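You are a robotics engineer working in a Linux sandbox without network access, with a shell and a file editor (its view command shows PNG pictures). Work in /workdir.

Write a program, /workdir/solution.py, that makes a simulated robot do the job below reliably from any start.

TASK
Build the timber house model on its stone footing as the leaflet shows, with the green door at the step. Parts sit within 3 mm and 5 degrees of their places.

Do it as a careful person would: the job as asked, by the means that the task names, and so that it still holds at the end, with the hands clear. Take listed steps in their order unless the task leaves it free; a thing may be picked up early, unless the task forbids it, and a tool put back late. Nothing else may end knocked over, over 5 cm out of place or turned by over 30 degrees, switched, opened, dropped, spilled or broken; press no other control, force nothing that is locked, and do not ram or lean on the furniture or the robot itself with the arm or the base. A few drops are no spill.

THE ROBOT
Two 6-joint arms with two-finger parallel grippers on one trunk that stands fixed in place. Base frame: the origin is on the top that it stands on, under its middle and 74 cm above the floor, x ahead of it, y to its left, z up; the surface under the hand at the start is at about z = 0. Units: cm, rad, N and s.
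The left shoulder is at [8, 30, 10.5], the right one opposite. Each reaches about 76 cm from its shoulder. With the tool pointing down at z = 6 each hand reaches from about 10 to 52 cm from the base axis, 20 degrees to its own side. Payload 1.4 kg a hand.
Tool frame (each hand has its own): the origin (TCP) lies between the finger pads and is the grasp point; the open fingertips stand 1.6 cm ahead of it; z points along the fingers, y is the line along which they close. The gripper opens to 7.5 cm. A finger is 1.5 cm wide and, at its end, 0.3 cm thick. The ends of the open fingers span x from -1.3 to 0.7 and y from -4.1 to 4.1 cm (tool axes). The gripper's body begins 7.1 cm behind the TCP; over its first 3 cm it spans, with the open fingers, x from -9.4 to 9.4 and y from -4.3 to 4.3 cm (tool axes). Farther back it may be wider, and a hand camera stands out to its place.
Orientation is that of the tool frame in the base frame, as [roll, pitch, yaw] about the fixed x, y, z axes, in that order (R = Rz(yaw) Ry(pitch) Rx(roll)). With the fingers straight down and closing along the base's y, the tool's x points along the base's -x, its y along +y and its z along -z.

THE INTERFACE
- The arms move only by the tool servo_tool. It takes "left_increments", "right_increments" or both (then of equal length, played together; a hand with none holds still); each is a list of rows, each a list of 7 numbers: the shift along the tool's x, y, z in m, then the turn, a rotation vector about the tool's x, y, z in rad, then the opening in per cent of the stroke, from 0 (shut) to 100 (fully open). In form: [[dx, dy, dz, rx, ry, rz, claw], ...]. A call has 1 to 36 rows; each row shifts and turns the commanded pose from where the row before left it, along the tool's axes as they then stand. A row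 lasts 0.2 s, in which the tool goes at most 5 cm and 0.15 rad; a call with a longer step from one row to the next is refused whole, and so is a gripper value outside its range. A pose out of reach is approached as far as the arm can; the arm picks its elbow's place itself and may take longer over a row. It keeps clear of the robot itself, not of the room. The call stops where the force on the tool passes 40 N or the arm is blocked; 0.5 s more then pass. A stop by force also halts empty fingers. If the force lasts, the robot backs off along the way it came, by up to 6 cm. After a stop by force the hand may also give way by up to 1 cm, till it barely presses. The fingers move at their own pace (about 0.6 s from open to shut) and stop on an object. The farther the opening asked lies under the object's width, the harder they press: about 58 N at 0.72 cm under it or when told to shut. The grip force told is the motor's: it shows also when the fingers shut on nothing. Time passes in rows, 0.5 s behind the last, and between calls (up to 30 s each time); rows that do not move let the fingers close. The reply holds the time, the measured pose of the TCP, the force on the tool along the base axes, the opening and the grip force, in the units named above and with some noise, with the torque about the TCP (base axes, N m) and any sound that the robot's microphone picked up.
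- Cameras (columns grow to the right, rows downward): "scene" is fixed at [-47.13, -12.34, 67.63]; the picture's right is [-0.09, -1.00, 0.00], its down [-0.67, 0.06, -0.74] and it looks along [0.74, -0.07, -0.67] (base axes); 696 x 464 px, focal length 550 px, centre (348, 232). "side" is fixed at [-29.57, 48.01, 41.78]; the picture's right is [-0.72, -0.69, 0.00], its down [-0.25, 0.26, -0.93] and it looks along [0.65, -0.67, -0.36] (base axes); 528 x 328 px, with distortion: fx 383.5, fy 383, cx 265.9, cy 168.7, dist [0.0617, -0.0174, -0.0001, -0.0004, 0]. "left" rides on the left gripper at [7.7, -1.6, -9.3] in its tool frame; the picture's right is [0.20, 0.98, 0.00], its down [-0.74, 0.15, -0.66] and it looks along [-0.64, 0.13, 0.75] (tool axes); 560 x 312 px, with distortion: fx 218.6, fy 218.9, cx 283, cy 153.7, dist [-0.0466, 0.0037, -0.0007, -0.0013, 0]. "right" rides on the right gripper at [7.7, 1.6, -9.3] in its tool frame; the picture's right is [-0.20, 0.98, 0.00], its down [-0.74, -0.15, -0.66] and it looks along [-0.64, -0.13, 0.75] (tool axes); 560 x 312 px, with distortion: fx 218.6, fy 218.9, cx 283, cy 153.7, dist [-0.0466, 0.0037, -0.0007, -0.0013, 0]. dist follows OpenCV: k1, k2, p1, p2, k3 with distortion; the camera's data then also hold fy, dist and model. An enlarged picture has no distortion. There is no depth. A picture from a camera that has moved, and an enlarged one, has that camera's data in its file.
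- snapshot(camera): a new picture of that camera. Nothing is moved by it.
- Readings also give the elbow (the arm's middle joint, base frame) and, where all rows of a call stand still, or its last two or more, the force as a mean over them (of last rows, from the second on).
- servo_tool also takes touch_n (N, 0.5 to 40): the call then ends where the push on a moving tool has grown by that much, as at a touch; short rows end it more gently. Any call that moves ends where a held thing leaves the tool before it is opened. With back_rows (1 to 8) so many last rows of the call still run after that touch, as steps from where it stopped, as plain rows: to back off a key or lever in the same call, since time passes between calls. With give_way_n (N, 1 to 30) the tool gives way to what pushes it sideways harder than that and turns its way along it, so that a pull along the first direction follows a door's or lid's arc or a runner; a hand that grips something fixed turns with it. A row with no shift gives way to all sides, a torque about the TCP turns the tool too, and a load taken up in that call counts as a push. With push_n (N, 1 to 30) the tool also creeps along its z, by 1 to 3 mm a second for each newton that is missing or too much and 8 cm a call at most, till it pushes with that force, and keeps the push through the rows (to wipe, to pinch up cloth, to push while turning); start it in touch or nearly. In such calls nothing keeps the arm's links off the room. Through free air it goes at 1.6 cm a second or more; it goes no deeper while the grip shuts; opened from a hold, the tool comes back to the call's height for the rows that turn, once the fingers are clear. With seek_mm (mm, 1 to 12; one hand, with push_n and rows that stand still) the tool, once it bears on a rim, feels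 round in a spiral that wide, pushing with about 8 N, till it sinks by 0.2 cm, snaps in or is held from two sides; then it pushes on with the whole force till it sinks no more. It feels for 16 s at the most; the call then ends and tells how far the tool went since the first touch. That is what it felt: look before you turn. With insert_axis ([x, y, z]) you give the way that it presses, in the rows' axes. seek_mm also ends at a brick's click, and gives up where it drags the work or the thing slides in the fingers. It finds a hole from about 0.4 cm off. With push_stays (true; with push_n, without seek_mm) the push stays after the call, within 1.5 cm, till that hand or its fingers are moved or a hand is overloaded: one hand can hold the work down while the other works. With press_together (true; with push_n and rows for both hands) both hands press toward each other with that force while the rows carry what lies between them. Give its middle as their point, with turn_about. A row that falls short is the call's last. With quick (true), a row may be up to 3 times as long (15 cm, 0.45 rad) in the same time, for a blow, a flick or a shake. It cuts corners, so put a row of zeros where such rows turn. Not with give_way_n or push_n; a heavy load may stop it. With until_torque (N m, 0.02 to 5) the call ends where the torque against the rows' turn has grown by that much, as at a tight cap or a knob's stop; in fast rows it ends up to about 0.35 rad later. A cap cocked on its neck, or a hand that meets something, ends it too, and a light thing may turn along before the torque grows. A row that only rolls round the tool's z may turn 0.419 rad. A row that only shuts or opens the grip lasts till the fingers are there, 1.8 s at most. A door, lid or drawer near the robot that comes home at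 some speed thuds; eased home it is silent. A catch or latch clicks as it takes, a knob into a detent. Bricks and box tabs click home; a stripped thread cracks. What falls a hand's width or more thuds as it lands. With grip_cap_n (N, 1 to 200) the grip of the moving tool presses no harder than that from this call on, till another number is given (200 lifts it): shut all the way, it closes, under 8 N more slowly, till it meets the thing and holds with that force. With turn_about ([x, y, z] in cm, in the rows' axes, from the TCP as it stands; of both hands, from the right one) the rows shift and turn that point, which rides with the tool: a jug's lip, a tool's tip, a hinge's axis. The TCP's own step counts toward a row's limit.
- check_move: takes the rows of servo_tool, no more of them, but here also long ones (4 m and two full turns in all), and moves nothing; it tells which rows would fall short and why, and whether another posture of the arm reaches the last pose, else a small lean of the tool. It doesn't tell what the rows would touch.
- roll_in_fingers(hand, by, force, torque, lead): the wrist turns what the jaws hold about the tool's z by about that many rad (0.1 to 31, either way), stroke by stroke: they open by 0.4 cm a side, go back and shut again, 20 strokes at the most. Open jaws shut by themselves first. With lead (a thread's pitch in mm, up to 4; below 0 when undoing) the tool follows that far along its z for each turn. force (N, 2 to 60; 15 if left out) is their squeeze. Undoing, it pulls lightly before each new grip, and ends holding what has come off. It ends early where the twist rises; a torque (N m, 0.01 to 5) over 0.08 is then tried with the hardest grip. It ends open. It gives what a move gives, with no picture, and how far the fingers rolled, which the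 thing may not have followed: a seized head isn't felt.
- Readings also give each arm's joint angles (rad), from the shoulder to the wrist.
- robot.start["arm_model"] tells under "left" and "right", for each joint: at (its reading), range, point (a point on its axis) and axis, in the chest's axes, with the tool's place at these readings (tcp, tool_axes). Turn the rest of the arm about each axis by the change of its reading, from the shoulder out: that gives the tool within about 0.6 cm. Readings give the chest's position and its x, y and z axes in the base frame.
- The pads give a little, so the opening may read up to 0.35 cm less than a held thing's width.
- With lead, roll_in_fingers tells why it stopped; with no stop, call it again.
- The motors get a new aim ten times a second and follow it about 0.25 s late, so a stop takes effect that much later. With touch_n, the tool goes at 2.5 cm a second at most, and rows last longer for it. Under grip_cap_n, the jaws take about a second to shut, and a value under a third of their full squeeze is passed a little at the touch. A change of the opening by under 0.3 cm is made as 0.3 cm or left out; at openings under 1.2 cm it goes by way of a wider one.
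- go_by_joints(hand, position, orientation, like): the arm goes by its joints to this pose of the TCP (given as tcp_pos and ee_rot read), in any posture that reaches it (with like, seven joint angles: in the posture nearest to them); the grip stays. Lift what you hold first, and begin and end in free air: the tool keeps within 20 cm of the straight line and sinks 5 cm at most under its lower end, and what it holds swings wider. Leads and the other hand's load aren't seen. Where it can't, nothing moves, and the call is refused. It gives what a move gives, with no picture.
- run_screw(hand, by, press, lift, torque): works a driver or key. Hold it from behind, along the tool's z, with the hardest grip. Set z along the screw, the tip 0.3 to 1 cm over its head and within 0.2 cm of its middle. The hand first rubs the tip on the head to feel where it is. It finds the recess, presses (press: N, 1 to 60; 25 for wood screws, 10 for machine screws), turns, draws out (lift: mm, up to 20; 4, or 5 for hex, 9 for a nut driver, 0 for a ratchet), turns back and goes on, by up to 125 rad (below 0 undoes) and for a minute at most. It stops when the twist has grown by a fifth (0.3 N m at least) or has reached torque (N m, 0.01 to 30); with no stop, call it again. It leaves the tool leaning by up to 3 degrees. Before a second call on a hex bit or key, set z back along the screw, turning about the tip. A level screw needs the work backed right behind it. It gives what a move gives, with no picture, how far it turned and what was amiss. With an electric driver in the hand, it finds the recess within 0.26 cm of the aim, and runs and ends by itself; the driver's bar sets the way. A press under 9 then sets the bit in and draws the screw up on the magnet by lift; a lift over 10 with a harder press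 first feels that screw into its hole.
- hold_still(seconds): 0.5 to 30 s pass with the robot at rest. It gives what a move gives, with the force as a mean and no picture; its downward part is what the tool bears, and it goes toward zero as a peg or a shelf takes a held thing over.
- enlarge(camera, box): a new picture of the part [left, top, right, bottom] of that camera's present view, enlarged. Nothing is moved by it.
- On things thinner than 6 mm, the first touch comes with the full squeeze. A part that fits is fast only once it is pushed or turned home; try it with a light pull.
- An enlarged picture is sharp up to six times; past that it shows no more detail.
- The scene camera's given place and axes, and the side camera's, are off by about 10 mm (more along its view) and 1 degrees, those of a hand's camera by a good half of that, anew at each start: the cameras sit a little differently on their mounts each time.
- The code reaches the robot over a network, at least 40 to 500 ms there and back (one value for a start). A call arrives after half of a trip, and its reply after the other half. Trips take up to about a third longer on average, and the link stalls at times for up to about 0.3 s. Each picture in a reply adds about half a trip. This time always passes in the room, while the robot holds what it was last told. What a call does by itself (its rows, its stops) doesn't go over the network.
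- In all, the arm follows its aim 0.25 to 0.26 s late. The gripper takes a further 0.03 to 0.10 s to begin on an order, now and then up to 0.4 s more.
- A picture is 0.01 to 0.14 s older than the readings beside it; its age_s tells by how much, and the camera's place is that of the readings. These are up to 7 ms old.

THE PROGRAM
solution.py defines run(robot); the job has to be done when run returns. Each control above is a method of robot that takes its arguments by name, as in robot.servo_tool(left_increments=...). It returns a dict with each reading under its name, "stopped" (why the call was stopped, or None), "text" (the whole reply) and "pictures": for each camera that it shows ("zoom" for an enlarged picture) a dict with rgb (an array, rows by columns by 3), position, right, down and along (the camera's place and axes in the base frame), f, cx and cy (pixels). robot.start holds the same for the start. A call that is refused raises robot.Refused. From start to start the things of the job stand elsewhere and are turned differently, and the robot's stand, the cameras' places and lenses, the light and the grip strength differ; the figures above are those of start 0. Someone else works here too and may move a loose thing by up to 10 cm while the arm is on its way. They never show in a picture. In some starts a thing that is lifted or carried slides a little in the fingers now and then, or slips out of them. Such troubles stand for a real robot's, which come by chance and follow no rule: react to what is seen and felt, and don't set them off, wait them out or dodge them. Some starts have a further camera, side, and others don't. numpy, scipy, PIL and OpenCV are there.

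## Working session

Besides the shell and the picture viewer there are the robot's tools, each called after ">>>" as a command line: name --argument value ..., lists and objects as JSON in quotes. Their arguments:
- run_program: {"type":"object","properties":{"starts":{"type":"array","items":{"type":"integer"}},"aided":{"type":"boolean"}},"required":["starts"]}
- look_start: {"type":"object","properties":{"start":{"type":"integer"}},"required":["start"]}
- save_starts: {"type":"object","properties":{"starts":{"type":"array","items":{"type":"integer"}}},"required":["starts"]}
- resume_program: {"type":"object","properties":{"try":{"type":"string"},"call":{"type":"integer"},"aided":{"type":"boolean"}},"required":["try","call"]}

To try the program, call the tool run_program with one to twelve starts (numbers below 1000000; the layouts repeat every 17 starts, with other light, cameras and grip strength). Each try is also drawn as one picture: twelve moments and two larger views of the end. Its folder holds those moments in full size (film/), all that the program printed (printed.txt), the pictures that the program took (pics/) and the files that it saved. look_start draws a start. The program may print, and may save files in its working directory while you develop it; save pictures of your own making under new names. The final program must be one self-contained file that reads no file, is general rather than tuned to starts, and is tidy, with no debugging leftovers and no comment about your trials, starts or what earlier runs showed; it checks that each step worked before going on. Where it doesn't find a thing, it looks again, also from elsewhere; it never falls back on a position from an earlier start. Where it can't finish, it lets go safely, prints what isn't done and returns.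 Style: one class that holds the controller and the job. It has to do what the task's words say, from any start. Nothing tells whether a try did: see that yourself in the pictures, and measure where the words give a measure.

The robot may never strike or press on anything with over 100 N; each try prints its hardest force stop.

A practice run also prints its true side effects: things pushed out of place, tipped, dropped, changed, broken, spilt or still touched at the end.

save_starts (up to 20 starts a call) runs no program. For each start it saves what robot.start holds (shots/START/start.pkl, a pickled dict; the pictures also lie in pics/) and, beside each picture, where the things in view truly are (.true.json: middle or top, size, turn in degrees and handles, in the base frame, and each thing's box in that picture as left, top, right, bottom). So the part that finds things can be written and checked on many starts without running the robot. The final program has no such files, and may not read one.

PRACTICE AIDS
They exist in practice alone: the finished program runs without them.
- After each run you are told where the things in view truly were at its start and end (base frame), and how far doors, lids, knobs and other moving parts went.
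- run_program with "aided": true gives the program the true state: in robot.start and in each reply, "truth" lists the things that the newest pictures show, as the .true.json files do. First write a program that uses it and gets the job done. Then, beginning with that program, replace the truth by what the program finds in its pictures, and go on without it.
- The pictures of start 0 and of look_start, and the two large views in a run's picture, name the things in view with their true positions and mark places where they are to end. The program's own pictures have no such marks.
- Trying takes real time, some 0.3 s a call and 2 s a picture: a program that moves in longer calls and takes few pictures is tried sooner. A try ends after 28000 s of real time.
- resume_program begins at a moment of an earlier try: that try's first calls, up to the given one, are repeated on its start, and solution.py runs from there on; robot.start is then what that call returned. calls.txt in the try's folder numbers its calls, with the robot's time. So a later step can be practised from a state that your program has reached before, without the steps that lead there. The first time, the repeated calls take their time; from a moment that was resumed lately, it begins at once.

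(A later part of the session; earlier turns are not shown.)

```bash
cd /workdir && cat src/d_move.py src/f_plan.py
```

```text
    # ------------------------------------------------------------ moving

    def rows(self, arm, aims):
        """The rows that lead through these joint aims, and the pose that they end in."""
        rows, command = [], arm.command
        for pose in forward(np.array(aims)):
            step = (to_twist(inv(command) @ pose) / ROW_UNITS).round(4)
            command = command @ from_twist(step * ROW_UNITS)
            rows.append([*step.tolist(), float(arm.claw)])
        return {arm.name + "_increments": rows}, command

    def allowed(self, arm, corners):
        """Whether the robot would follow a way through these angles: it keeps its own distance from itself."""
        aims = self.paced(arm, self.readings_for(arm, np.array(corners)))
        aims = aims[::-1 - len(aims) // 36][::-1]
        return "fall short" not in self.robot.check_move(**self.rows(arm, aims)[0])["text"]

    def play(self, arm, aims, **options):
        """Send the arm through these joint aims, a row each where that is not too long."""
        path = np.vstack([arm.aim, aims])
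        if np.isnan(path).any():
            raise RuntimeError(f"the {arm.name} arm does not reach")
        aims = np.vstack([np.linspace(a, b, 2 + int(effort / 1.15))[1:]
                          for a, b, effort in zip(path, path[1:], efforts(path))])
        for start in range(0, len(aims), 36):
            rows, command = self.rows(arm, aims[start:start + 36])
            reply = self.robot.servo_tool(**rows, **options)
            arm.command, arm.aim = command, inverse(command)
            self.take_readings(reply)
            if reply["stopped"] or np.abs(arm.stance.read - arm.aim).max() > 0.08:
                print('   short', arm.stance.read, arm.aim, reply['text'][:80])  # DEBUG
                self.take_readings(reply, fresh=arm)
                raise RuntimeError(f"the {arm.name} arm was stopped: {reply['stopped'] or 'it fell short'}")
            if arm.held and arm.stance.gap < EMPTY:
                raise RuntimeError(f"the {arm.held.kind} has slipped out")

    def paced(self, arm, corners):
        """Aims along straight joint moves through the corners, easing in and out."""
        corners = [arm.aim, *corners]
        path = np.vstack([np.linspace(a, b, 24, endpoint=False) for a, b in zip(corners, corners[1:])] + corners[-1:])
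        effort = np.r_[0, np.cumsum(efforts(path) + 1e-9)]
        speeds = np.r_[0.25, 0.6, np.ones(int(effort[-1])), 0.6, 0.25]
        marks = np.cumsum(speeds) / speeds.sum() * effort[-1]
        return np.column_stack([np.interp(marks, effort, joint) for joint in path.T])

    def solve(self, arm, poses):
        """Angles for tool poses. Where the wrist does not bend so far, the tool leans out about its low end."""
        poses = inv(self.shoulder(arm)) @ poses
        pivot = arm.held.local[:3, 3] if arm.held else TIP
        for _ in range(12):
            angles = inverse(poses)
            excess = np.nan_to_num(self.readings_for(arm, angles)[..., 3] - UPPER[3] + 0.05).clip(0)
            if excess.max() < 1e-3:
                break
            hinge = shift(*np.moveaxis(poses @ [*pivot, 1], -1, 0)[:3]) @ turn(2, np.nan_to_num(angles[..., 0]))
            poses = hinge @ turn(1, -0.7 * excess) @ inv(hinge) @ poses
        return angles

    def readings_for(self, arm, angles):
        zero, sag, _, rest = arm.errors[:24].reshape(4, 6)
        return angles - zero - sag * gravity_torques(angles) - rest

    def set_gap(self, arm, gap, **options):
        arm.claw = float(np.clip(100 * gap / STROKE, 0, 100))
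        self.play(arm, [arm.aim] * 2, **options)

    def other(self, arm):
        return self.arms[arm is self.arms[0]]

    def clearance(self, arm, angles, gap, scene, load=None, alone=False):
        """For each row of angles, the least room around the arm and its load (points in the tool's frame)."""
        centres, radii = self.balls(arm, angles, gap)
        radii = radii + 0.5 * (np.arange(len(radii)) >= 2 * len(FINGER_BALLS))
        own, own_radii = centres[:, -8:], radii[-8:]
        centres, radii = centres[:, :-2], radii[:-2]
        if load is not None:
            centres = np.concatenate([apply(self.shoulder(arm) @ forward(angles), load), centres], 1)
            radii = np.r_[np.zeros(len(load)), radii]
        other = self.other(arm)
        fixed = [STAND_BALLS, self.standing_balls(other)[-2:] + [0, 0, 0, 3]]
        if not alone:
            fixed += [self.standing_balls(other)[3::2] + [0, 0, -sink, 1.5] for sink in other.sinks]
        fixed = np.vstack(fixed)
        to_fixed = (cdist(centres.reshape(-1, 3), fixed[:, :3]) - fixed[:, 3]).min(1).reshape(centres.shape[:2])
        room = np.minimum(distance(scene, centres), to_fixed)
        hand = centres[:, :-15]
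        room[:, :-15] = np.minimum.reduce([
            room[:, :-15], hand[..., 2] - self.headroom,
            (np.linalg.norm(hand[:, :, None] - own[:, None], axis=-1) - own_radii).min(-1) - 0.7,
            -(hand[..., :2] @ self.bounds[:, :2].T + self.bounds[:, 2]).max(-1)])
        above_table = (centres[..., 2] - radii).min(1)
        return np.minimum((room - radii).min(1), np.where(above_table < 1, 4 * above_table, above_table + 3))

    def mark_bounds(self):
        """Nothing is known of the room, so the hands keep near the robot and the things of the job."""
        points = [(x, y) for x in (0, 42) for y in (-30, 30)]
        points += [p for shape, pose in self.scene() for p in apply(pose, shape.corners)[:, :2]]
        self.bounds = ConvexHull(points).equations - [0, 0, OVERHANG]

    def room_to_move(self, arm, angles):
        """The clearance of the arm as it now is, with what it holds."""
        load = arm.held and apply(arm.held.local, arm.held.shape.skin)
        return self.clearance(arm, angles, arm.stance.gap, self.scene([arm.held]), load)

    def postures(self, arm, count):
        """Random joint angles that hold the hand over the table."""
        angles = self.random.uniform([-0.8, -0.7, 0.6, 0.4, -1.1, -1.95], [2.2, 0.9, 2.2, 1.5, 1.1, 1.95], (30000, 6))
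        angles[:, 0] *= -arm.side
        angles = angles[np.abs(angles[:, 1:4].sum(1) - 2.6) < 0.9]
        tools = (self.shoulder(arm) @ forward(angles))[:, :3, 3]
        over = (tools[:, 2] > self.headroom + 4) & (tools[:, :2] @ self.bounds[:, :2].T + self.bounds[:, 2] < -4).all(1)
        angles = angles[over][:count]
        return angles[joint_room(angles) > 0.04]

    def route(self, arm, goal):
        """Corners of a free way to the goal's angles, or None. Near its ends it may be as tight as they are."""
        ends = np.array([self.angles(arm), goal])
        tight = np.minimum(self.room_to_move(arm, ends) - 0.25, MARGIN)

        def spare(angles):
            margin = np.minimum((tight + 0.1 * np.abs(angles[:, None] - ends) @ LEVERS).min(1), MARGIN)
            within = joint_room(angles) > min(0, *joint_room(ends)) - 0.01
            return np.where(within, self.room_to_move(arm, angles) - margin, -1)

        def free(a, b):
            return spare(np.linspace(a, b, 3 + int(np.abs(b - a) @ LEVERS / 2.5))).min() >= 0

        if free(*ends):
            return [goal]
        nodes = [ends - [0, lean, lift, -tip * (lean + lift), 0, 0]
                 for lean in (0, 0.15, 0.4) for lift in (-0.1, 0.1, 0.3, 0.6) for tip in (0, 1)]
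        nodes += [self.postures(arm, 350), [PARKED]]
        for spread in (0.08, 0.15, 0.25, 0.4):
            shares = np.r_[[0, 1] * 25, self.random.random(30)][:, None]
            nodes.append(ends[0] + shares * (ends[1] - ends[0]) + spread * self.random.normal(size=(len(shares), 6)))
        nodes = np.vstack(nodes)
        nodes = np.vstack([ends, nodes[spare(nodes) > 0.3]])
        costs, tried = cdist(nodes * LEVERS, nodes * LEVERS) ** 1.3 + 10, set()
        for _ in range(400):
            before = dijkstra(costs, indices=1, return_predecessors=True)[1]
            if before[0] < 0:
                break
            path = [0]
            while path[-1] != 1:
                path.append(before[path[-1]])
            for a, b in zip(path, path[1:]):
                if (a, b) not in tried and not free(nodes[a], nodes[b]):
                    costs[a, b] = costs[b, a] = np.inf
                    break
                tried.add((a, b))
            else:
                return list(nodes[path[1:]])
        return None

    def try_travel(self, arm, goal, *beyond):
        """Go to the goal's angles if there is a free way, and the robot allows it and the angles beyond."""
        if np.isnan([goal, *beyond]).any():
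            return False
        arm.way = UP
        if np.abs(goal - self.angles(arm)).max() < 0.03:
            return True
        corners = self.route(arm, goal)
        if corners is None or not self.allowed(arm, [*corners, *beyond]):
            return False
        arm.leads = []
        self.play(arm, self.paced(arm, self.readings_for(arm, np.array(corners))))
        return True

    def travel(self, arm, goal, *beyond):
        if not self.try_travel(arm, goal, *beyond):
            raise RuntimeError(f"the {arm.name} arm has no free way")

    def make_way(self, arm, angles):
        """Park the other arm where it leaves this one room at these angles."""
        other = self.other(arm)
        needed = self.balls(arm, angles, STROKE)[0].reshape(-1, 3)
        choices = PARKED + np.outer([0, 0.35, 0.7], [other.side, 0, 0, 0, 0, 0])
        room = [min(cdist(centres, needed).min(), 18) for centres in self.balls(other, choices, 0)[0]]
        self.travel(other, choices[np.argmax(room * (self.room_to_move(other, choices) > MARGIN))])

    def unfold(self, arm):
        """Draw the hand straight back from where it starts, then raise it."""
        arm.claw = 0.0
        step = to_twist(inv(arm.command) @ forward(PARKED + [0, 0.2, 0.4, 0, 0, 0]))
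        line = inverse(np.array([arm.command @ from_twist(step * share) for share in np.linspace(0.2, 1, 5)]))
        self.play(arm, self.paced(arm, [*line, PARKED]))

    def aims_for(self, arm, poses, senses):
        """The aims that bring the tool to these poses when the joints come turning in these senses."""
        lead = LEAD_BIAS + senses * LEAD
        for earlier, seen in arm.leads[-4:]:
            lead = lead + (earlier == senses) * (seen - lead) * 0.5
        return self.readings_for(arm, self.solve(arm, poses)) + (1 + arm.errors[12:18]) * lead

    def slide(self, arm, goal):
        """Move the tool straight along its way, in or out, to the goal."""
        height = (self.pose(arm) - goal)[:3, 3] @ arm.way
        shares = np.linspace(0, 1, 4 + int(abs(height) / 0.7))
        line = along(arm.way, height * (1 - shares) ** 1.3) @ goal
        senses = np.sign(np.gradient(self.solve(arm, line), axis=0))
        aims = np.where(SIDEWAYS & (arm.way[2] == 1), arm.aim, self.aims_for(arm, line, senses))[1:]
        self.play(arm, aims, **({"touch_n": TOUCH_FORCE} if height > 0 else {}))

    def withdraw(self, arm, least=0):
        """Draw the hand straight out along its way by so much at least, and on till it is clear of things."""
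        poses = along(arm.way, least + np.arange(16)) @ self.pose(arm)
        angles = self.solve(arm, poses)
        angles = angles[np.minimum.accumulate(joint_room(self.readings_for(arm, angles))) > -0.05]
        best = 0
        if len(angles):
            room = np.minimum(self.room_to_move(arm, angles), 1.5)
            best = np.argmax(room - 0.02 * np.arange(len(room)) - 9 * (np.minimum.accumulate(room) < room[0] - 0.5))
        if least + best:
            self.slide(arm, poses[best])

    def steer(self, arm, goal, points, tolerance):
        """Come along the hand's way onto the goal, anew till the points (tool frame) are in line with their places.

        The joints stick, so small corrections fail; each joint backs off and comes again from the same side.
        """
        wanted, idle = self.solve(arm, goal), SIDEWAYS & (arm.way[2] == 1)
        climb = self.solve(arm, along(arm.way, 1.2) @ goal) - wanted
        if np.isnan(climb).any():
            raise RuntimeError(f"the {arm.name} arm does not reach")
        senses = np.where(idle, 1, -np.sign(climb))
        climb = np.where(idle, 0, -senses * np.maximum(np.abs(climb), 3.5 * LEAD))

        def miss(joints):
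            tools = self.shoulder(arm) @ forward(np.array([np.where(joints, self.angles(arm), wanted), wanted]))
            offsets = np.subtract(*apply(tools, points))
            return np.linalg.norm(offsets - 0.7 * np.outer(offsets @ arm.way, arm.way), axis=1).max()

        for attempt in range(6):
            if arm.leads and miss(True) < tolerance * (1 + 0.15 * attempt):
                break
            again = idle & [not arm.leads or miss(joint) > 0.4 * tolerance for joint in np.eye(6, dtype=bool)]
            aim = np.where(idle & ~again, arm.aim, self.aims_for(arm, goal, senses))
            back = again * 4 * LEAD
            if np.abs(aim - arm.aim).max() < 0.05:
                rows = [np.where(idle, arm.aim, aim + climb)]
            else:
                rows = list(self.paced(arm, [aim + climb - back]))
            rows += [aim + climb - back * share for share in ((1, 1, 0.5, 0.2, 0) if again.any() else (0,))]
            rows += [aim + climb * share for share in (0.7, 0.4, 0.2, 0.07, 0)]
            self.play(arm, rows)
            arm.leads.append((senses * (again | ~idle), arm.aim - arm.stance.read))
        if miss(True) > 1:
            raise RuntimeError(f"the {arm.name} arm does not get there")
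        print('      steered', round(miss(True),2), ((self.angles(arm)-wanted)*1000).round(0))  # DEBUG

    # ------------------------------------------------------------ choosing grasps

    def rise(self, thing, pose, tools, ways):
        """How far out along their ways from these tool poses the fingers are clear of the thing at this pose."""
        tips = (tools @ [*TIP, 1])[..., :3]
        return np.maximum((ways @ apply(pose, thing.shape.corners).T).max(-1) - (tips * ways).sum(-1) + HOVER, 3.5)

    def grasps(self, thing):
        """The ways to hold a thing; where it is held, that one as it truly is."""
        poses = PARTS[thing.kind].grasps.copy()
        for arm in self.arms:
            if arm.held is thing:
                poses[arm.grasp] = inv(thing.local)
        return poses

    def ease(self, arm, thing, pose, slant=0, fitting=False):
        """For each grasp, how easily the arm comes straight to the thing at this pose; -inf where it can't.

        Fitting, the thing comes down with the hand into its place on the house.
        """
        part, tools = PARTS[thing.kind], pose @ self.grasps(thing)
        worth, level = np.full(len(tools), -np.inf), np.abs(tools[:, 2, 1])
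        suits = part.firm | (not fitting) | ((np.arange(len(tools)) == arm.grasp) & (arm.held is thing))
        usable = np.flatnonzero((level < 0.85) & (tools[:, 2, 2] < 0.1) & suits)
        usable = usable[joint_room(inverse(inv(self.shoulder(arm)) @ tools[usable])) > -0.1]
        if not len(usable):
            return worth
        tools = tools[usable]
        ways = UP if fitting else way_out(tools, slant)
        top = np.maximum(self.rise(thing, pose, tools, ways), fitting * (part.passes + HOVER))
        heights = np.linspace(0, 1, 4)[:, None] * top
        heights[1] = part.enters + 0.4 if fitting else 1.5
        angles = self.solve(arm, along(ways, heights) @ tools)
        lean = np.linalg.norm((self.shoulder(arm) @ forward(angles) - tools)[..., :3, :3], axis=(2, 3)) / np.sqrt(2)
        room = joint_room(self.readings_for(arm, angles)).min(0)
        reached = (room > 0.02) & (lean[:2].max(0) < 0.02) & (lean[3] < 0.35)
        scene = self.scene([thing]) + [(thing.shape, pose)]
        clear = np.zeros(len(tools))
        for width in set(part.widths[usable[reached]]):
            some = reached & (part.widths[usable] == width)
            clear[some] = self.clearance(arm, angles[:, some].reshape(-1, 6), min(width + LEEWAY, STROKE), scene,
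                                         alone=True).reshape(4, -1).min(0)
        clear[(clear > 0.05) & ~part.firm[usable]] += 0.2  # makeshift grips are meant to graze
        reach = np.linalg.norm(tools[:, :2, 3] - arm.shoulder[:2, 3], axis=1)
        merit = (np.interp(clear, [0.05, 0.3, 0.9], [-12, 0.6, 1.8]) + np.interp(room, [0.02, 0.035, 0.2], [-5, 0.2, 1])
                 - 3 * lean[3] - 1.5 * tools[:, 2, 2] - 0.01 * reach - 2 * level[usable] - slant)
        for earlier in [tool for mover, tool in self.attempts if mover is arm]:
            off = inv(earlier) @ tools
            merit -= 3 * np.exp(-(np.linalg.norm(off[:, :3, 3], axis=1) / 5) ** 2 - (angle_of(off) / 0.45) ** 2)
        worth[usable] = np.where(clear > 0.05, merit, -np.inf)
        return worth - part.drawbacks

    def eases(self, thing, pose, **options):
        return np.array([self.ease(arm, thing, pose, **options) for arm in self.arms])

    def slants(self, thing):
        return SLANTS[:1] if thing.parent else SLANTS

    def picks(self, thing):
        """The same for taking the thing from where it is; in a hand, it has its grasp."""
        if not any(held is thing for held in self.held()):
            return np.max([self.eases(thing, self.pose(thing), slant=slant) for slant in self.slants(thing)], axis=0)
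        indices = np.arange(len(PARTS[thing.kind].grasps))
        return np.where([(indices == arm.grasp) & (arm.held is thing) for arm in self.arms], 0, -np.inf)

    def make_plan(self, thing, worths, parent=None, goal=None):
        """The best of the worths by arm and grasp, to bring the thing to the goal in the parent's frame."""
        arm, index = np.unravel_index(worths.argmax(), worths.shape)
        return Record(thing=thing, arm=self.arms[arm], index=index, grasp=self.grasps(thing)[index], taker=None,
                      width=PARTS[thing.kind].widths[index], parent=parent, goal=goal, worth=worths.max())

    def free_spots(self, thing, count):
        """Poses for a thing on free parts of the table: upright, or on the side that is down now."""
        sides = [*turn(0, np.arange(4) * np.pi / 2), *turn(1, np.array([1, 3]) * np.pi / 2)]
        rests = [np.eye(4), resting(thing.shape, max(sides, key=lambda side: side[2] @ self.pose(thing)[2]))]
        x, y, yaw = self.random.uniform([0, -50, 0], [55, 50, 2 * np.pi], (40 * count, 3)).T
        spots = shift(x, y) @ turn(2, yaw) @ np.resize(rests, (len(x), 4, 4))
        points = apply(spots, thing.shape.skin[::3])
        inside = (points[..., :2] @ self.bounds[:, :2].T + self.bounds[:, 2] < -OVERHANG).all((1, 2))
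        near = np.abs(np.hypot(x - 6, 30 - np.abs(y)) - 33) < 13
        spots, points = spots[inside & near], points[inside & near]
        to_mast = np.linalg.norm(points[..., :2], axis=-1).min(1) - 8
        room = np.minimum(distance(self.scene([thing]), points).min(1), to_mast)
        return spots[np.argsort(-np.minimum(room, 5) + self.random.random(len(room)))][:count]

    def stopovers(self, thing, pick, fit, count):
        """Plans to set the thing down where it can be taken anew, once or twice over."""
        spots = [*self.free_spots(thing, count), *thing.spots]
        stops = np.array([self.eases(thing, spot) for spot in spots])
        if thing.kind.endswith("wall"):  # a wall stands badly by itself
            stops -= DETOUR / 2
        onward = (stops + fit).max((1, 2))
        further = np.array([((stops + stop).max((1, 2)) + onward).max() for stop in stops]) - DETOUR
        return [self.make_plan(thing, pick + stop + rest - DETOUR, None, spot)
                for spot, stop, rest in zip(spots, stops, np.maximum(onward, further))]

    def handovers(self, thing, pick, fit, count):
        """Plans to pass the thing to the other hand, which may in turn pass it back."""
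        part, grasps = PARTS[thing.kind], self.grasps(thing)
        rankings = [*pick, *fit, *[np.where(part.firm, 0, -np.inf)] * 2]
        some = np.unique([np.argsort(3 * self.random.random(len(grasps)) - worth)[:count] for worth in rankings])
        hands = np.array([self.hand_balls(self.arms[0], min(width + LEEWAY, STROKE)) for width in part.widths[some]])
        centres, radii = apply(grasps[some], hands[..., :3]), hands[0, :, 3]
        apart = np.array([((cdist(hand, centres.reshape(-1, 3)) - radii[:, None]).min(0).reshape(len(some), -1)
                           - radii).min(1) for hand in centres])
        room = (distance([(thing.shape, np.eye(4))], centres) - radii).min(1)
        diverging = grasps[some, :3, 2] @ grasps[some, :3, 2].T < 0.6
        passing = np.where((apart > 0.4) & diverging & (room > 0.25) & part.firm[some],
                           2 * np.minimum(apart, 1.5) - DETOUR, -np.inf)
        value = fit[:, some]
        value = np.maximum(value, (passing + value[::-1, None]).max(2))
        worths = pick[:, some, None] + passing + value[::-1, None]
        plans = []
        for flat in np.argsort(self.random.random(worths.size) - worths.ravel())[:count // 2]:
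            side, gives, takes = np.unravel_index(flat, worths.shape)
            if np.isfinite(worths[side, gives, takes]) and sum(np.isfinite(plan.worth) for plan in plans) < 4:
                chosen = np.full((2, *pick.shape), -np.inf)
                chosen[0, side, some[gives]] = chosen[1, 1 - side, some[takes]] = worths[side, gives, takes]
                plan, taker = (self.make_plan(thing, worth) for worth in chosen)
                merit, plan.goal = self.meeting(plan, taker)
                plan.taker, plan.worth = taker, plan.worth + merit
                plans.append(plan)
        return plans

    def meeting(self, giver, taker):
        """(merit, pose) of a place in the air where two arms hold a thing at once; best low over the bare table."""
        thing, scene = giver.thing, self.scene([giver.thing])
        poses = self.shoulder(giver.arm) @ forward(self.postures(giver.arm, 8000)) @ inv(giver.grasp)
        poses = poses[(poses @ taker.grasp)[:, 2, 2] < 0.1]
        angles = [inverse(inv(self.shoulder(plan.arm)) @ poses @ plan.grasp @ shift(z=[[0], [-8]]))
                  for plan in (giver, taker)]
        room = joint_room(np.array(angles)).min((0, 1))
        best = np.argsort(0.004 * poses[:, 2, 3] - np.minimum(room, 0.2))[:60]
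        best = best[room[best] > 0.08]
        if not len(best):
            return -np.inf, None
        points = apply(poses[best], thing.shape.skin[::2])
        clear = np.minimum(distance(scene, points), points[..., 2]).min(1)
        bodies = []
        for plan, own in zip((giver, taker), angles):
            around = self.clearance(plan.arm, own[:, best].reshape(-1, 6), STROKE, scene, alone=True)
            clear = np.minimum(clear, around.reshape(2, -1).min(0))
            centres, radii = self.balls(plan.arm, own[0, best], 0)
            bodies.append(centres)
        gaps = np.linalg.norm(bodies[0][:, :, None] - bodies[1][:, None], axis=-1) - radii - radii[:, None]
        clear = np.minimum(clear, np.minimum(gaps[:, -17:].min((1, 2)), gaps[:, :, -17:].min((1, 2))) - 2)
        below = distance(scene, points * [1, 1, 0]).min(1)
        merit = (np.where(clear > 1.5, 0.4 * np.minimum(clear, 4.5), -np.inf) + 5 * np.minimum(room[best], 0.2)
                 + 0.15 * np.minimum(below, 6) - 0.04 * poses[best, 2, 3])
        return merit.max(), poses[best[merit.argmax()]]

    def choose(self, things, place):
        """The next move that brings one of the things to its place, or to where it gets another grasp."""
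        footing, kind = self.things[0], things[0].kind
        goals = place @ PARTS[kind].turns
        picks = [self.picks(thing) for thing in things]
        fits = [[self.eases(thing, self.pose(footing) @ goal, fitting=True) for goal in goals] for thing in things]
        plans = [self.make_plan(thing, pick + fit, footing, goal)
                 for thing, pick, own in zip(things, picks, fits) for fit, goal in zip(own, goals)]
        for detours, count, enough in ((None, 0, 0), (self.stopovers, 30, -3), (self.handovers, 20, -6),
                                       (self.stopovers, 100, -9), (self.handovers, 40, -np.inf)):
            for thing, pick, own in zip(things, picks, fits):
                if detours and np.isfinite(pick).any():
                    plans += detours(thing, pick, np.max(own, axis=0), count)
            best = max(plans, key=lambda plan: plan.worth)
            if best.worth > enough:
                best.thing.spots = [] if best.parent or best.taker else [best.goal]
                return best
        raise RuntimeError(f"no grasp brings the {kind} to its place")
```

```bash
cd /workdir && cat src/e_find.py
```

```text
    # ------------------------------------------------------------ looking

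    def enlarge(self, camera, area):
        reply = self.robot.enlarge(camera=camera.name, box=[int(round(side)) for side in area])
        return self.make_view(camera, reply["pictures"]["zoom"])

    def overview(self, camera):
        return self.enlarge(camera, (0, 0, *camera.lens["rgb"].shape[1::-1]))

    def close_ups(self, points, cameras, border=1.0):
        """Enlarged views of the points, from those of the cameras that have some of them in sight."""
        views = []
        for camera in cameras:
            view = self.make_view(camera, camera.lens)
            seen = apply(inv(self.viewpoint(camera)[0]), points)
            seen = seen[in_sight(view, seen, 8)]
            if len(seen) < 3:
                continue
            size, bulge = np.array(view.rgb.shape[1::-1]), camera.lens.get("dist", [0])[0]
            pixels = project(view, seen) - view.centre
            pixels = view.centre + pixels * (1 + bulge * (pixels ** 2).sum(1, keepdims=True) / view.focal ** 2)
            share = ((np.ptp(pixels, axis=0) + 2 * border * view.focal / seen[:, 2].mean()) / size).max()
            half = size / 2 * np.clip(share, 1 / 5.5, 1)
            middle = np.clip((pixels.min(0) + pixels.max(0)) / 2, half, size - half)
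            views.append(self.enlarge(camera, (*(middle - half), *(middle + half))))
        return views

    def outline(self, thing):
        return apply(self.pose(thing), thing.shape.skin)

    def face(self, arm, points, others=(), without=(), elevation=50):
        """Move the arm to where its camera sees the points from near, and not as the other eyes do."""
        middle = points.mean(0)

        def worth(eyes):
            ways = unit(eyes - middle)
            value = np.exp(-((np.arcsin(ways[:, 2]) / DEG - elevation) / 35) ** 2)
            value *= np.minimum((14 + np.ptp(points, axis=0).max() / 2) / np.linalg.norm(eyes - middle, axis=1), 1)
            for eye in others:
                value *= 1.03 - (ways @ unit(eye - middle)).clip(0) ** 3
            return value[:, None]

        self.go_to_see(arm, points[::1 + len(points) // 40], worth, without)

    def eye(self, camera, stance=None):
        return self.viewpoint(camera, stance)[0][:3, 3]

    def go_to_see(self, arm, points, worth, without=()):
        """Move the arm, if it can, to where its camera sees the most of the points.

        worth(eyes) tells what a sight of each point from each of these places of the camera is worth.
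        """
        angles = self.postures(arm, 4000)
        eyes = self.shoulder(arm) @ forward(angles) @ arm.mount @ from_twist(arm.errors[-6:])
        view = self.make_view(arm, arm.lens, self.standing_balls(arm)[:-15])
        seen = in_sight(view, apply(inv(eyes), points), 25) * worth(eyes[:, :3, 3])
        effort = np.abs(angles - arm.stance.read) @ LEVERS / 600
        best = np.argsort(-seen.sum(1) * (1 - effort))[:400]
        best = best[self.room_to_move(arm, angles[best]) > MARGIN + 1][:40]
        balls = np.vstack([STAND_BALLS, self.standing_balls(self.other(arm))])
        scene = self.scene(without)
        for k in best:
            eye = shift(*-eyes[k, :3, 3])
            rays, centres = apply(eye, points), apply(eye, balls[:, :3])
            shares = np.clip(rays @ centres.T / (rays ** 2).sum(1, keepdims=True), 0, 0.97)
            seen[k] *= (np.linalg.norm(shares[..., None] * rays[:, None] - centres, axis=2) > balls[:, 3]).all(1)
            seen[k] *= cast([(shape, eye @ pose) for shape, pose in scene], rays).depth > 0.97
        for k in sorted(best, key=lambda k: -seen[k].sum() * (1 - effort[k]))[:4]:
            if seen[k].any() and self.try_travel(arm, angles[k]):
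                break

    def scan(self, arm, views, points, count):
        """Add views from above that show the points where the views so far show them least."""
        def worth(eyes):
            offsets = eyes[:, None] - points
            alike = np.einsum("npk,vpk->nvp", unit(offsets), ways).clip(0) ** 4
            return np.minimum(40 / np.linalg.norm(offsets, axis=2), 1) ** 2 * unit(offsets)[..., 2] / (1 + 2 * (alike * seen).sum(1)) ** 2

        for _ in range(count):
            places = np.array([self.viewpoint(view.camera, view.stance)[0] for view in views])
            ways = unit(places[:, None, :3, 3] - points)
            seen = np.array([in_sight(view, apply(inv(place), points)) * (1 if view.camera is arm else 0.4)
                             for view, place in zip(views, places)])
            self.go_to_see(arm, points, worth)
            views.append(self.keep(self.overview(arm)))
        self.travel(arm, PARKED)
        return views[-count:]

    # ------------------------------------------------------------ finding the parts

    def candidates(self, group, views, rests, count, near=(25, 0), reach=65, without=()):
        """The likeliest (score, pose) of a group of (shape, pose) by its paints, within a circle on the table."""
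        shape = group[0][0]
        cell = max(0.4, shape.radius / 18)
        xs, ys = (middle + np.arange(-reach, reach, cell) for middle in near)
        ground = np.stack(np.meshgrid(xs, ys), -1)
        eyes = [self.viewpoint(view.camera, view.stance)[0] for view in views]
        evidence, found = {}, []

        def layer(height, paint):
            if paint not in evidence:
                evidence[paint] = [paint_evidence(view, paint, self.scene(without, eye)) for view, eye in zip(views, eyes)]
            cells, total = np.insert(ground, 2, height, axis=2).astype(np.float32), np.float32([0.05, 0.7])
            for view, eye, picture in zip(views, eyes, evidence[paint]):
                points = cv2.transform(cells, inv(eye)[:3])
                seen = cv2.remap(picture, project(view, points).astype(np.float32), None, cv2.INTER_LINEAR)
                total = total + seen * in_sight(view, points)[..., None]
            return total[..., 0] / total[..., 1]

        bare = cv2.medianBlur(np.uint8(layer(0, GREY) > 0.25), 5)
        on_table = distance_transform_edt(distance_transform_edt(1 - bare) * cell < 10) * cell > 11.5
        for rest in rests:
            cuts = level_cuts([(member, rest @ pose) for member, pose in group], cell)
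            layers = [(layer(height, paint), kernel) for height, paint, kernel in cuts]
            best, best_yaw = np.full(ground.shape[:2], -1.0), np.zeros(ground.shape[:2])
            for yaw in np.linspace(0, 2 * np.pi, 4 * int(3 + min(shape.radius, 9)), endpoint=False):
                spin = cv2.getRotationMatrix2D((len(layers[0][1]) // 2,) * 2, -yaw / DEG, 1)
                score = sum(cv2.filter2D(cut, -1, cv2.warpAffine(kernel, spin, kernel.shape)) for cut, kernel in layers)
                best_yaw[score > best] = yaw
                best = np.maximum(best, score)
            best *= np.maximum(on_table, 0.4 if len(views) > 1 else 1) * (np.linalg.norm(ground - near, axis=2) < reach)
            rows, columns = np.nonzero((best == maximum_filter(best, 9)) & (best > 0.06))
            found += [(best[r, c], shift(xs[c], ys[r]) @ turn(2, best_yaw[r, c]) @ rest) for r, c in zip(rows, columns)]
        return sorted(found, key=lambda candidate: -candidate[0])[:count]

    def anchor(self, thing, view, seen):
        """Take in that a view shows the thing roughly at this pose (camera frame)."""
        corners = box(*np.column_stack([thing.shape.low, thing.shape.high]).ravel())[1::2] * [0.7, 0.7, 1]
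        expected = apply(inv(self.viewpoint(view.camera, view.stance)[0]) @ self.pose(thing), corners)
        miss = (project(view, apply(seen, corners)) - project(view, expected)).ravel()
        slopes = self.pixel_slopes(view, expected.repeat(2, 0), np.tile(np.eye(2), (4, 1)),
                                   np.full(8, [t is thing for t in self.things].index(True)))
        spread = slopes @ self.cov @ slopes.T + np.diag((0.9 * view.focal / expected[:, 2].repeat(2)) ** 2)
        if miss @ np.linalg.solve(spread, miss) > 35:
            return False
        gain = self.cov @ slopes.T @ inv(spread)
        self.correct(gain @ miss)
        self.cov -= gain @ spread @ gain.T
        return True

    def checked_fit(self, views, things=None, least=0.5):
        """A fit that is undone unless enough of the expected edges are then seen."""
        before = self.belief()
        self.fit(views, things)
        things = things or self.things
        shown = sum(t.shown for t in things)
        if shown > 2 and sum(t.shown * t.match for t in things) > least * shown:
            return True
        self.restore(before)
        return False

    def family(self, thing):
        return [thing] + [t for t in self.things if t.parent is thing]

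    def try_out(self, thing, guesses, views, spread=ON_TABLE, parent=None):
        """Take that one of the guesses at a thing, (kind, pose), which the views bear out best.

        Returns (support, pose) for each guess, the best first, or nothing where none holds.
        """
        before, outcomes = self.belief(), []
        for kind, pose in guesses:
            thing.kind, thing.shape = kind, SHAPES[kind]
            self.attach(thing, parent, pose, spread)
            self.fit(views, self.family(thing))
            outcomes.append((sum(t.shown * (t.match - 0.45) for t in self.family(thing)), thing.local, self.belief()))
            self.restore(before)
        outcomes.sort(key=lambda outcome: -outcome[0])
        self.last = outcomes and (round(float(outcomes[0][0]), 1), [(round(float(f['shown']), 1), round(float(f['match']), 2)) for t, f in outcomes[0][2][2] if t is thing])  # DEBUG
        if not outcomes or outcomes[0][0] < 1:
            return []
        self.restore(outcomes[0][2])
        return [outcome[:2] for outcome in outcomes]

    def seek(self, thing, views, near, reach, rivals=()):
        """Look for a thing on the table by its paints, check the likeliest places by its edges, and give the support."""
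        kind, middle = thing.kind, [*thing.shape.middle, 1]
        spread = ON_TABLE * [*[max(1, thing.shape.radius / 8)] * 2, 1, 1, 1, 1]
        group = [(member.shape, inv(self.pose(thing)) @ self.pose(member)) for member in self.family(thing)]
        found = self.candidates(group, views, [np.eye(4)] + fallen_rests(kind), 8, near, reach, self.family(thing))
        print(thing.kind, [(round(float(s),2), p[:2,3].round(1).tolist()) for s,p in found])  # DEBUG
        before, best, most = self.belief(), None, 0
        while found and most < SURE:
            here = [np.linalg.norm((pose - found[0][1]) @ middle) < 3.5 for _, pose in found]
            guesses = [(name, turned) for (_, pose), close in zip(found, here) if close
                       for name in (kind, *rivals) for turned in lookalikes(kind, pose)]
            found = [candidate for candidate, close in zip(found, here) if not close]
            outcomes = self.try_out(thing, guesses, views, spread)
            print('      ', guesses[0][1][:2, 3].round(1), self.last)  # DEBUG
            if outcomes and thing.match < 0.8:  # perhaps only some of its edges have caught
                name, pose = thing.kind, thing.local
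                nudges = np.vstack([np.zeros(6), 2 * spread * self.random.normal(size=(8, 6))])
                self.restore(before)
                outcomes = self.try_out(thing, [(name, nudged(pose, nudge)) for nudge in nudges], views, spread)
                print('         ', self.last)  # DEBUG
            if outcomes and outcomes[0][0] > most:
                most, best = outcomes[0][0], self.belief()
            self.restore(before)
        self.restore(best or before)
        thing.support = most  # DEBUG
        return most

    def read_grooves(self, post, views):
        """Gather which faces of a post are dark along their middle. Turns it to suit, and tells if it had to."""
        grid = np.array([[(1, y, z) for y in (-0.8, -0.6, -0.2, 0, 0.2, 0.6, 0.8)] for z in np.arange(1, 7.5, 0.7)])
        signs = post.grooves.copy()
        for view, quarter in itertools.product(views, range(4)):
            eye = self.viewpoint(view.camera, view.stance)[0]
            face = inv(eye) @ self.pose(post) @ turn(2, quarter * np.pi / 2)
            facing, points = unit(inv(face)[:2, 3] - [1, 0])[0], apply(face, grid)
            points = points[in_sight(view, points).all(1)]
            if facing < 0.45 or len(points) < 3 or facing * view.focal < 7 * points[0, 0, 2]:
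                continue
            hidden = cast(self.scene([post], eye), points.reshape(-1, 3)).depth.reshape(-1, 7) < 1
            pixels = project(view, points[~hidden.any(1)]).astype(np.float32)
            if len(pixels) > 2:
                light = np.log(cv2.remap(cv2.blur(view.rgb, (2, 2)), pixels, None, cv2.INTER_LINEAR).sum(2) + 25.0)
                darker = np.minimum(light[:, :2].max(1), light[:, 5:].max(1)) - light[:, 2:5].min(1)
                signs[quarter % 2] += (-1) ** (quarter // 2) * facing * np.clip((np.median(darker) - 0.25) / 0.15, -1, 1)
                self.note_groove(post, view, quarter, facing, np.median(darker), len(pixels))  # DEBUG
        quarters = [[0, 3], [1, 2]][int(signs[0] < -0.3)][int(signs[1] < -0.3)]
        post.local = post.local @ turn(2, quarters * np.pi / 2)
        post.grooves = np.clip(signs @ turn(2, quarters * np.pi / 2)[:2, :2], -3, 3)
        return quarters > 0

    def study(self, thing):
        """Look at a thing closely from several sides, till it is plain where it is and which way round."""
        views, thing.sure = [], False
        for _ in range(6):
            pose = self.pose(thing)
            arm = min(self.arms, key=lambda arm: np.linalg.norm((arm.shoulder - pose)[:2, 3]) + 99 * bool(arm.held)
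                      + 6 * sum(view.camera is arm for view in views))
            self.make_way(arm, self.angles(arm))
            self.face(arm, self.outline(thing), [self.eye(view.camera, view.stance) for view in views], [thing], 55)
            self.checked_fit([self.overview(arm)], [other for other in self.things if other.sure])
            views += [self.keep(view) for view in self.close_ups(self.outline(thing), [arm], 3.5)]
            if len(views) < 2:
                continue
            turns = range(0, 360, 30) if thing.kind == "post" and pose[2, 2] > 0.9 and not thing.parent else [0]
            guesses = [(thing.kind, thing.local @ turn(2, yaw * DEG)) for yaw in turns]
            outcomes = self.try_out(thing, guesses, views, thing.spread, thing.parent)
            print('   study', thing.kind, len(views), outcomes and round(outcomes[0][0], 1), round(thing.match, 2))  # DEBUG
            thing.sure = bool(outcomes) and thing.match > 0.55 and outcomes[0][0] > 3.5
            if thing.sure and thing.kind == "post":
                thing.grooves = np.zeros(2)
                if self.read_grooves(thing, views):
                    self.try_out(thing, [("post", thing.local)], views, thing.spread, thing.parent)
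                print('      grooves', thing.grooves)  # DEBUG
                if thing.grooves.min() < 0.6 and len(views) < 4:
                    continue
            if thing.sure or (not self.seek(thing, views, pose[:2, 3], 9) and len(views) > 2):
                break
        self.discard(views)
        return thing.sure

    def find_again(self, thing):
        """Search ever wider round the place where a thing was last known to be."""
        last, views = self.pose(thing), [self.overview(camera) for camera in self.fixed]
        for reach in (12, 16, 28, 60):
            self.attach(thing, None, NOWHERE, ON_TABLE)
            ground = np.array([(x, y, 1) for x in np.linspace(-1, 1, 9) for y in np.linspace(-1, 1, 9)])
            ground = ground * [reach, reach, 1] + [*last[:2, 3], 0]
            for arm in self.arms:
                if not arm.held:
                    self.make_way(arm, self.angles(arm))
                    for view in self.scan(arm, views, ground, 2 + reach // 25):
                        self.checked_fit([view])
            if self.seek(thing, self.trusted(views), last[:2, 3], reach + thing.shape.radius) and self.study(thing):
                break
        self.discard(views)
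        return thing.sure

    def review(self):
        """Make sure of the things that have not shown as expected; with a part in hand, only of the house."""
        for thing in self.family(self.things[0]) if self.held() else self.things:
            if thing.sure:
                continue
            print('REVIEW', thing.kind, self.pose(thing)[:3, 3].round(1))  # DEBUG
            former = (thing.parent, thing.local, thing.spread)
            tops = [self.outline(member)[:, 2].max() for member in self.family(thing) if thing.kind not in PARTS]
            self.headroom = max([LOOSE_HEIGHT, *tops])
            for arm in self.arms:
                self.withdraw(arm)
            found = (thing.spread is not FALLING and self.study(thing)) or self.find_again(thing)
            self.headroom = -np.inf
            print('   ->', found, self.pose(thing)[:3, 3].round(1), self.pose(thing)[2, :3].round(2))  # DEBUG
            if not found:
                self.attach(thing, *former)
                if thing.spread is FALLING:
                    raise RuntimeError(f"the {thing.kind} is not found")
            thing.sure = True
            self.mark_bounds()

    def footing_sightings(self, views):
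        """(score, view, pose in the camera's frame) for each view that shows the footing, the best first."""
        group = [(SHAPES["footing"], np.eye(4))]
        return sorted(((score, view, inv(self.viewpoint(view.camera, view.stance)[0]) @ pose) for view in views
                       for score, pose in self.candidates(group, [view], [np.eye(4)], 1, without=self.things)
                       if score > 0.22),
                      key=lambda sighting: -sighting[0])

    def register(self, views):
        """Bring the cameras into line with each other by the footing."""
        sightings = self.footing_sightings(views)
        if sightings and not self.things:
            _, view, seen = sightings[0]
            self.add_thing("footing", self.viewpoint(view.camera, view.stance)[0] @ seen, ON_TABLE * [8, 8, 1, 1, 1, 2])
        agreeing = [view for _, view, seen in sightings if self.anchor(self.things[0], view, seen)]
        fits = [self.checked_fit([view], self.things[:1]) for view in agreeing]
        print([round(float(s[0]),2) for s in sightings], [v.camera.name for v in agreeing], fits)  # DEBUG
        return sum(fits)

    def trusted(self, views):
        """The views whose camera's place is well known."""
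        known = self.locate(next(thing for thing in self.things if thing.sure))[1]
        places = [self.viewpoint(view.camera, view.stance) for view in views]
        return [view for view, (eye, slopes) in zip(views, places)
                if self.vagueness(slopes - known, (eye @ [0, -10, 35, 1])[:3]).max() < 0.6]

    def of_kind(self, kind):
        return [thing for thing in self.things if thing.kind == kind]

    def missing(self):
        return [kind for kind, number in STOCK.items() for _ in range(number - len(self.of_kind(kind)))]

    def find_new(self, kind, views):
        rivals = {"plate", "ridge beam"} & set(self.missing()) - {kind} if kind in ("plate", "ridge beam") else ()
        thing = self.add_thing(kind)
        support = self.seek(thing, views, self.pose(self.things[0])[:2, 3], self.spread, rivals)
        if support:
            thing.sure = kind != "post" and (support >= SURE or kind not in PARTS)
            return thing
        self.remove(thing)
        return None

    def find_walls(self, views):
        if not self.of_kind("rack"):
            rack = self.find_new("full rack", views)
            if not rack:
                return
            rack.kind, rack.shape = "rack", SHAPES["rack"]
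        rack = self.of_kind("rack")[0]
        for slot in SLOTS:
            kinds = sorted({kind for kind in self.missing() if kind.endswith("wall")})
            if kinds and not any(abs(wall.local[1, 3] - slot) < 1 for wall in self.family(rack)[1:]):
                wall = self.add_thing(kinds[0])
                if not self.try_out(wall, [(kind, shift(0, slot, 0.6)) for kind in kinds], views, IN_SLOT, rack):
                    self.remove(wall)

    def find_missing(self, views):
        for kind in STOCK:
            if kind.endswith("wall"):
                if kind in self.missing():
                    self.find_walls(self.trusted(views))
            else:
                while kind in self.missing() and self.find_new(kind, self.trusted(views)):
                    pass

    def survey(self):
        """Look over the table from above until every part is found."""
        for arm in self.arms:
            self.unfold(arm)
        views = [self.overview(camera) for camera in self.fixed]
        ground = np.array([(x, y, 2.0) for x in range(-12, 70, 7) for y in range(-56, 57, 7)])
        middle = ground[np.linalg.norm(ground - [33, 0, 2], axis=1) < 25]
        for _ in range(4):
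            for arm in self.arms:
                self.scan(arm, views, middle, 2)
            if len(self.footing_sightings(views)) > 1 and self.register(views):
                break
        else:
            raise RuntimeError("the footing is not found")
        corners = apply(self.pose(self.things[0]), block(11, 9, 2.1, 2.1)[::2])
        for arm in self.arms:
            self.register(self.scan(arm, views, corners, 2))
        ground = ground[np.linalg.norm(ground - corners.mean(0), axis=1) < 48]
        for self.spread in (49, 49, 53, 58):
            above = shift(-6, 0, -45)
            ground = ground[cast(self.scene(seen_from=inv(above)), apply(above, ground)).depth > 0.9]
            for arm in self.arms:
                for view in self.scan(arm, views, ground, 4):
                    self.checked_fit([view])
            self.find_missing(views)
            self.mark_bounds()
            if self.of_kind("leaflet"):
                self.headroom = LOOSE_HEIGHT
                for thing in [thing for thing in self.things if not thing.sure]:
                    if not self.study(thing):
                        self.remove(thing)
            if not self.missing():
                break
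        else:
            raise RuntimeError("not found: " + ", ".join(self.missing()))
        for view in views:
            if view.stance is None:
                self.checked_fit([view])
        self.discard(views)
        self.mark_bounds()
        self.headroom = -np.inf
```

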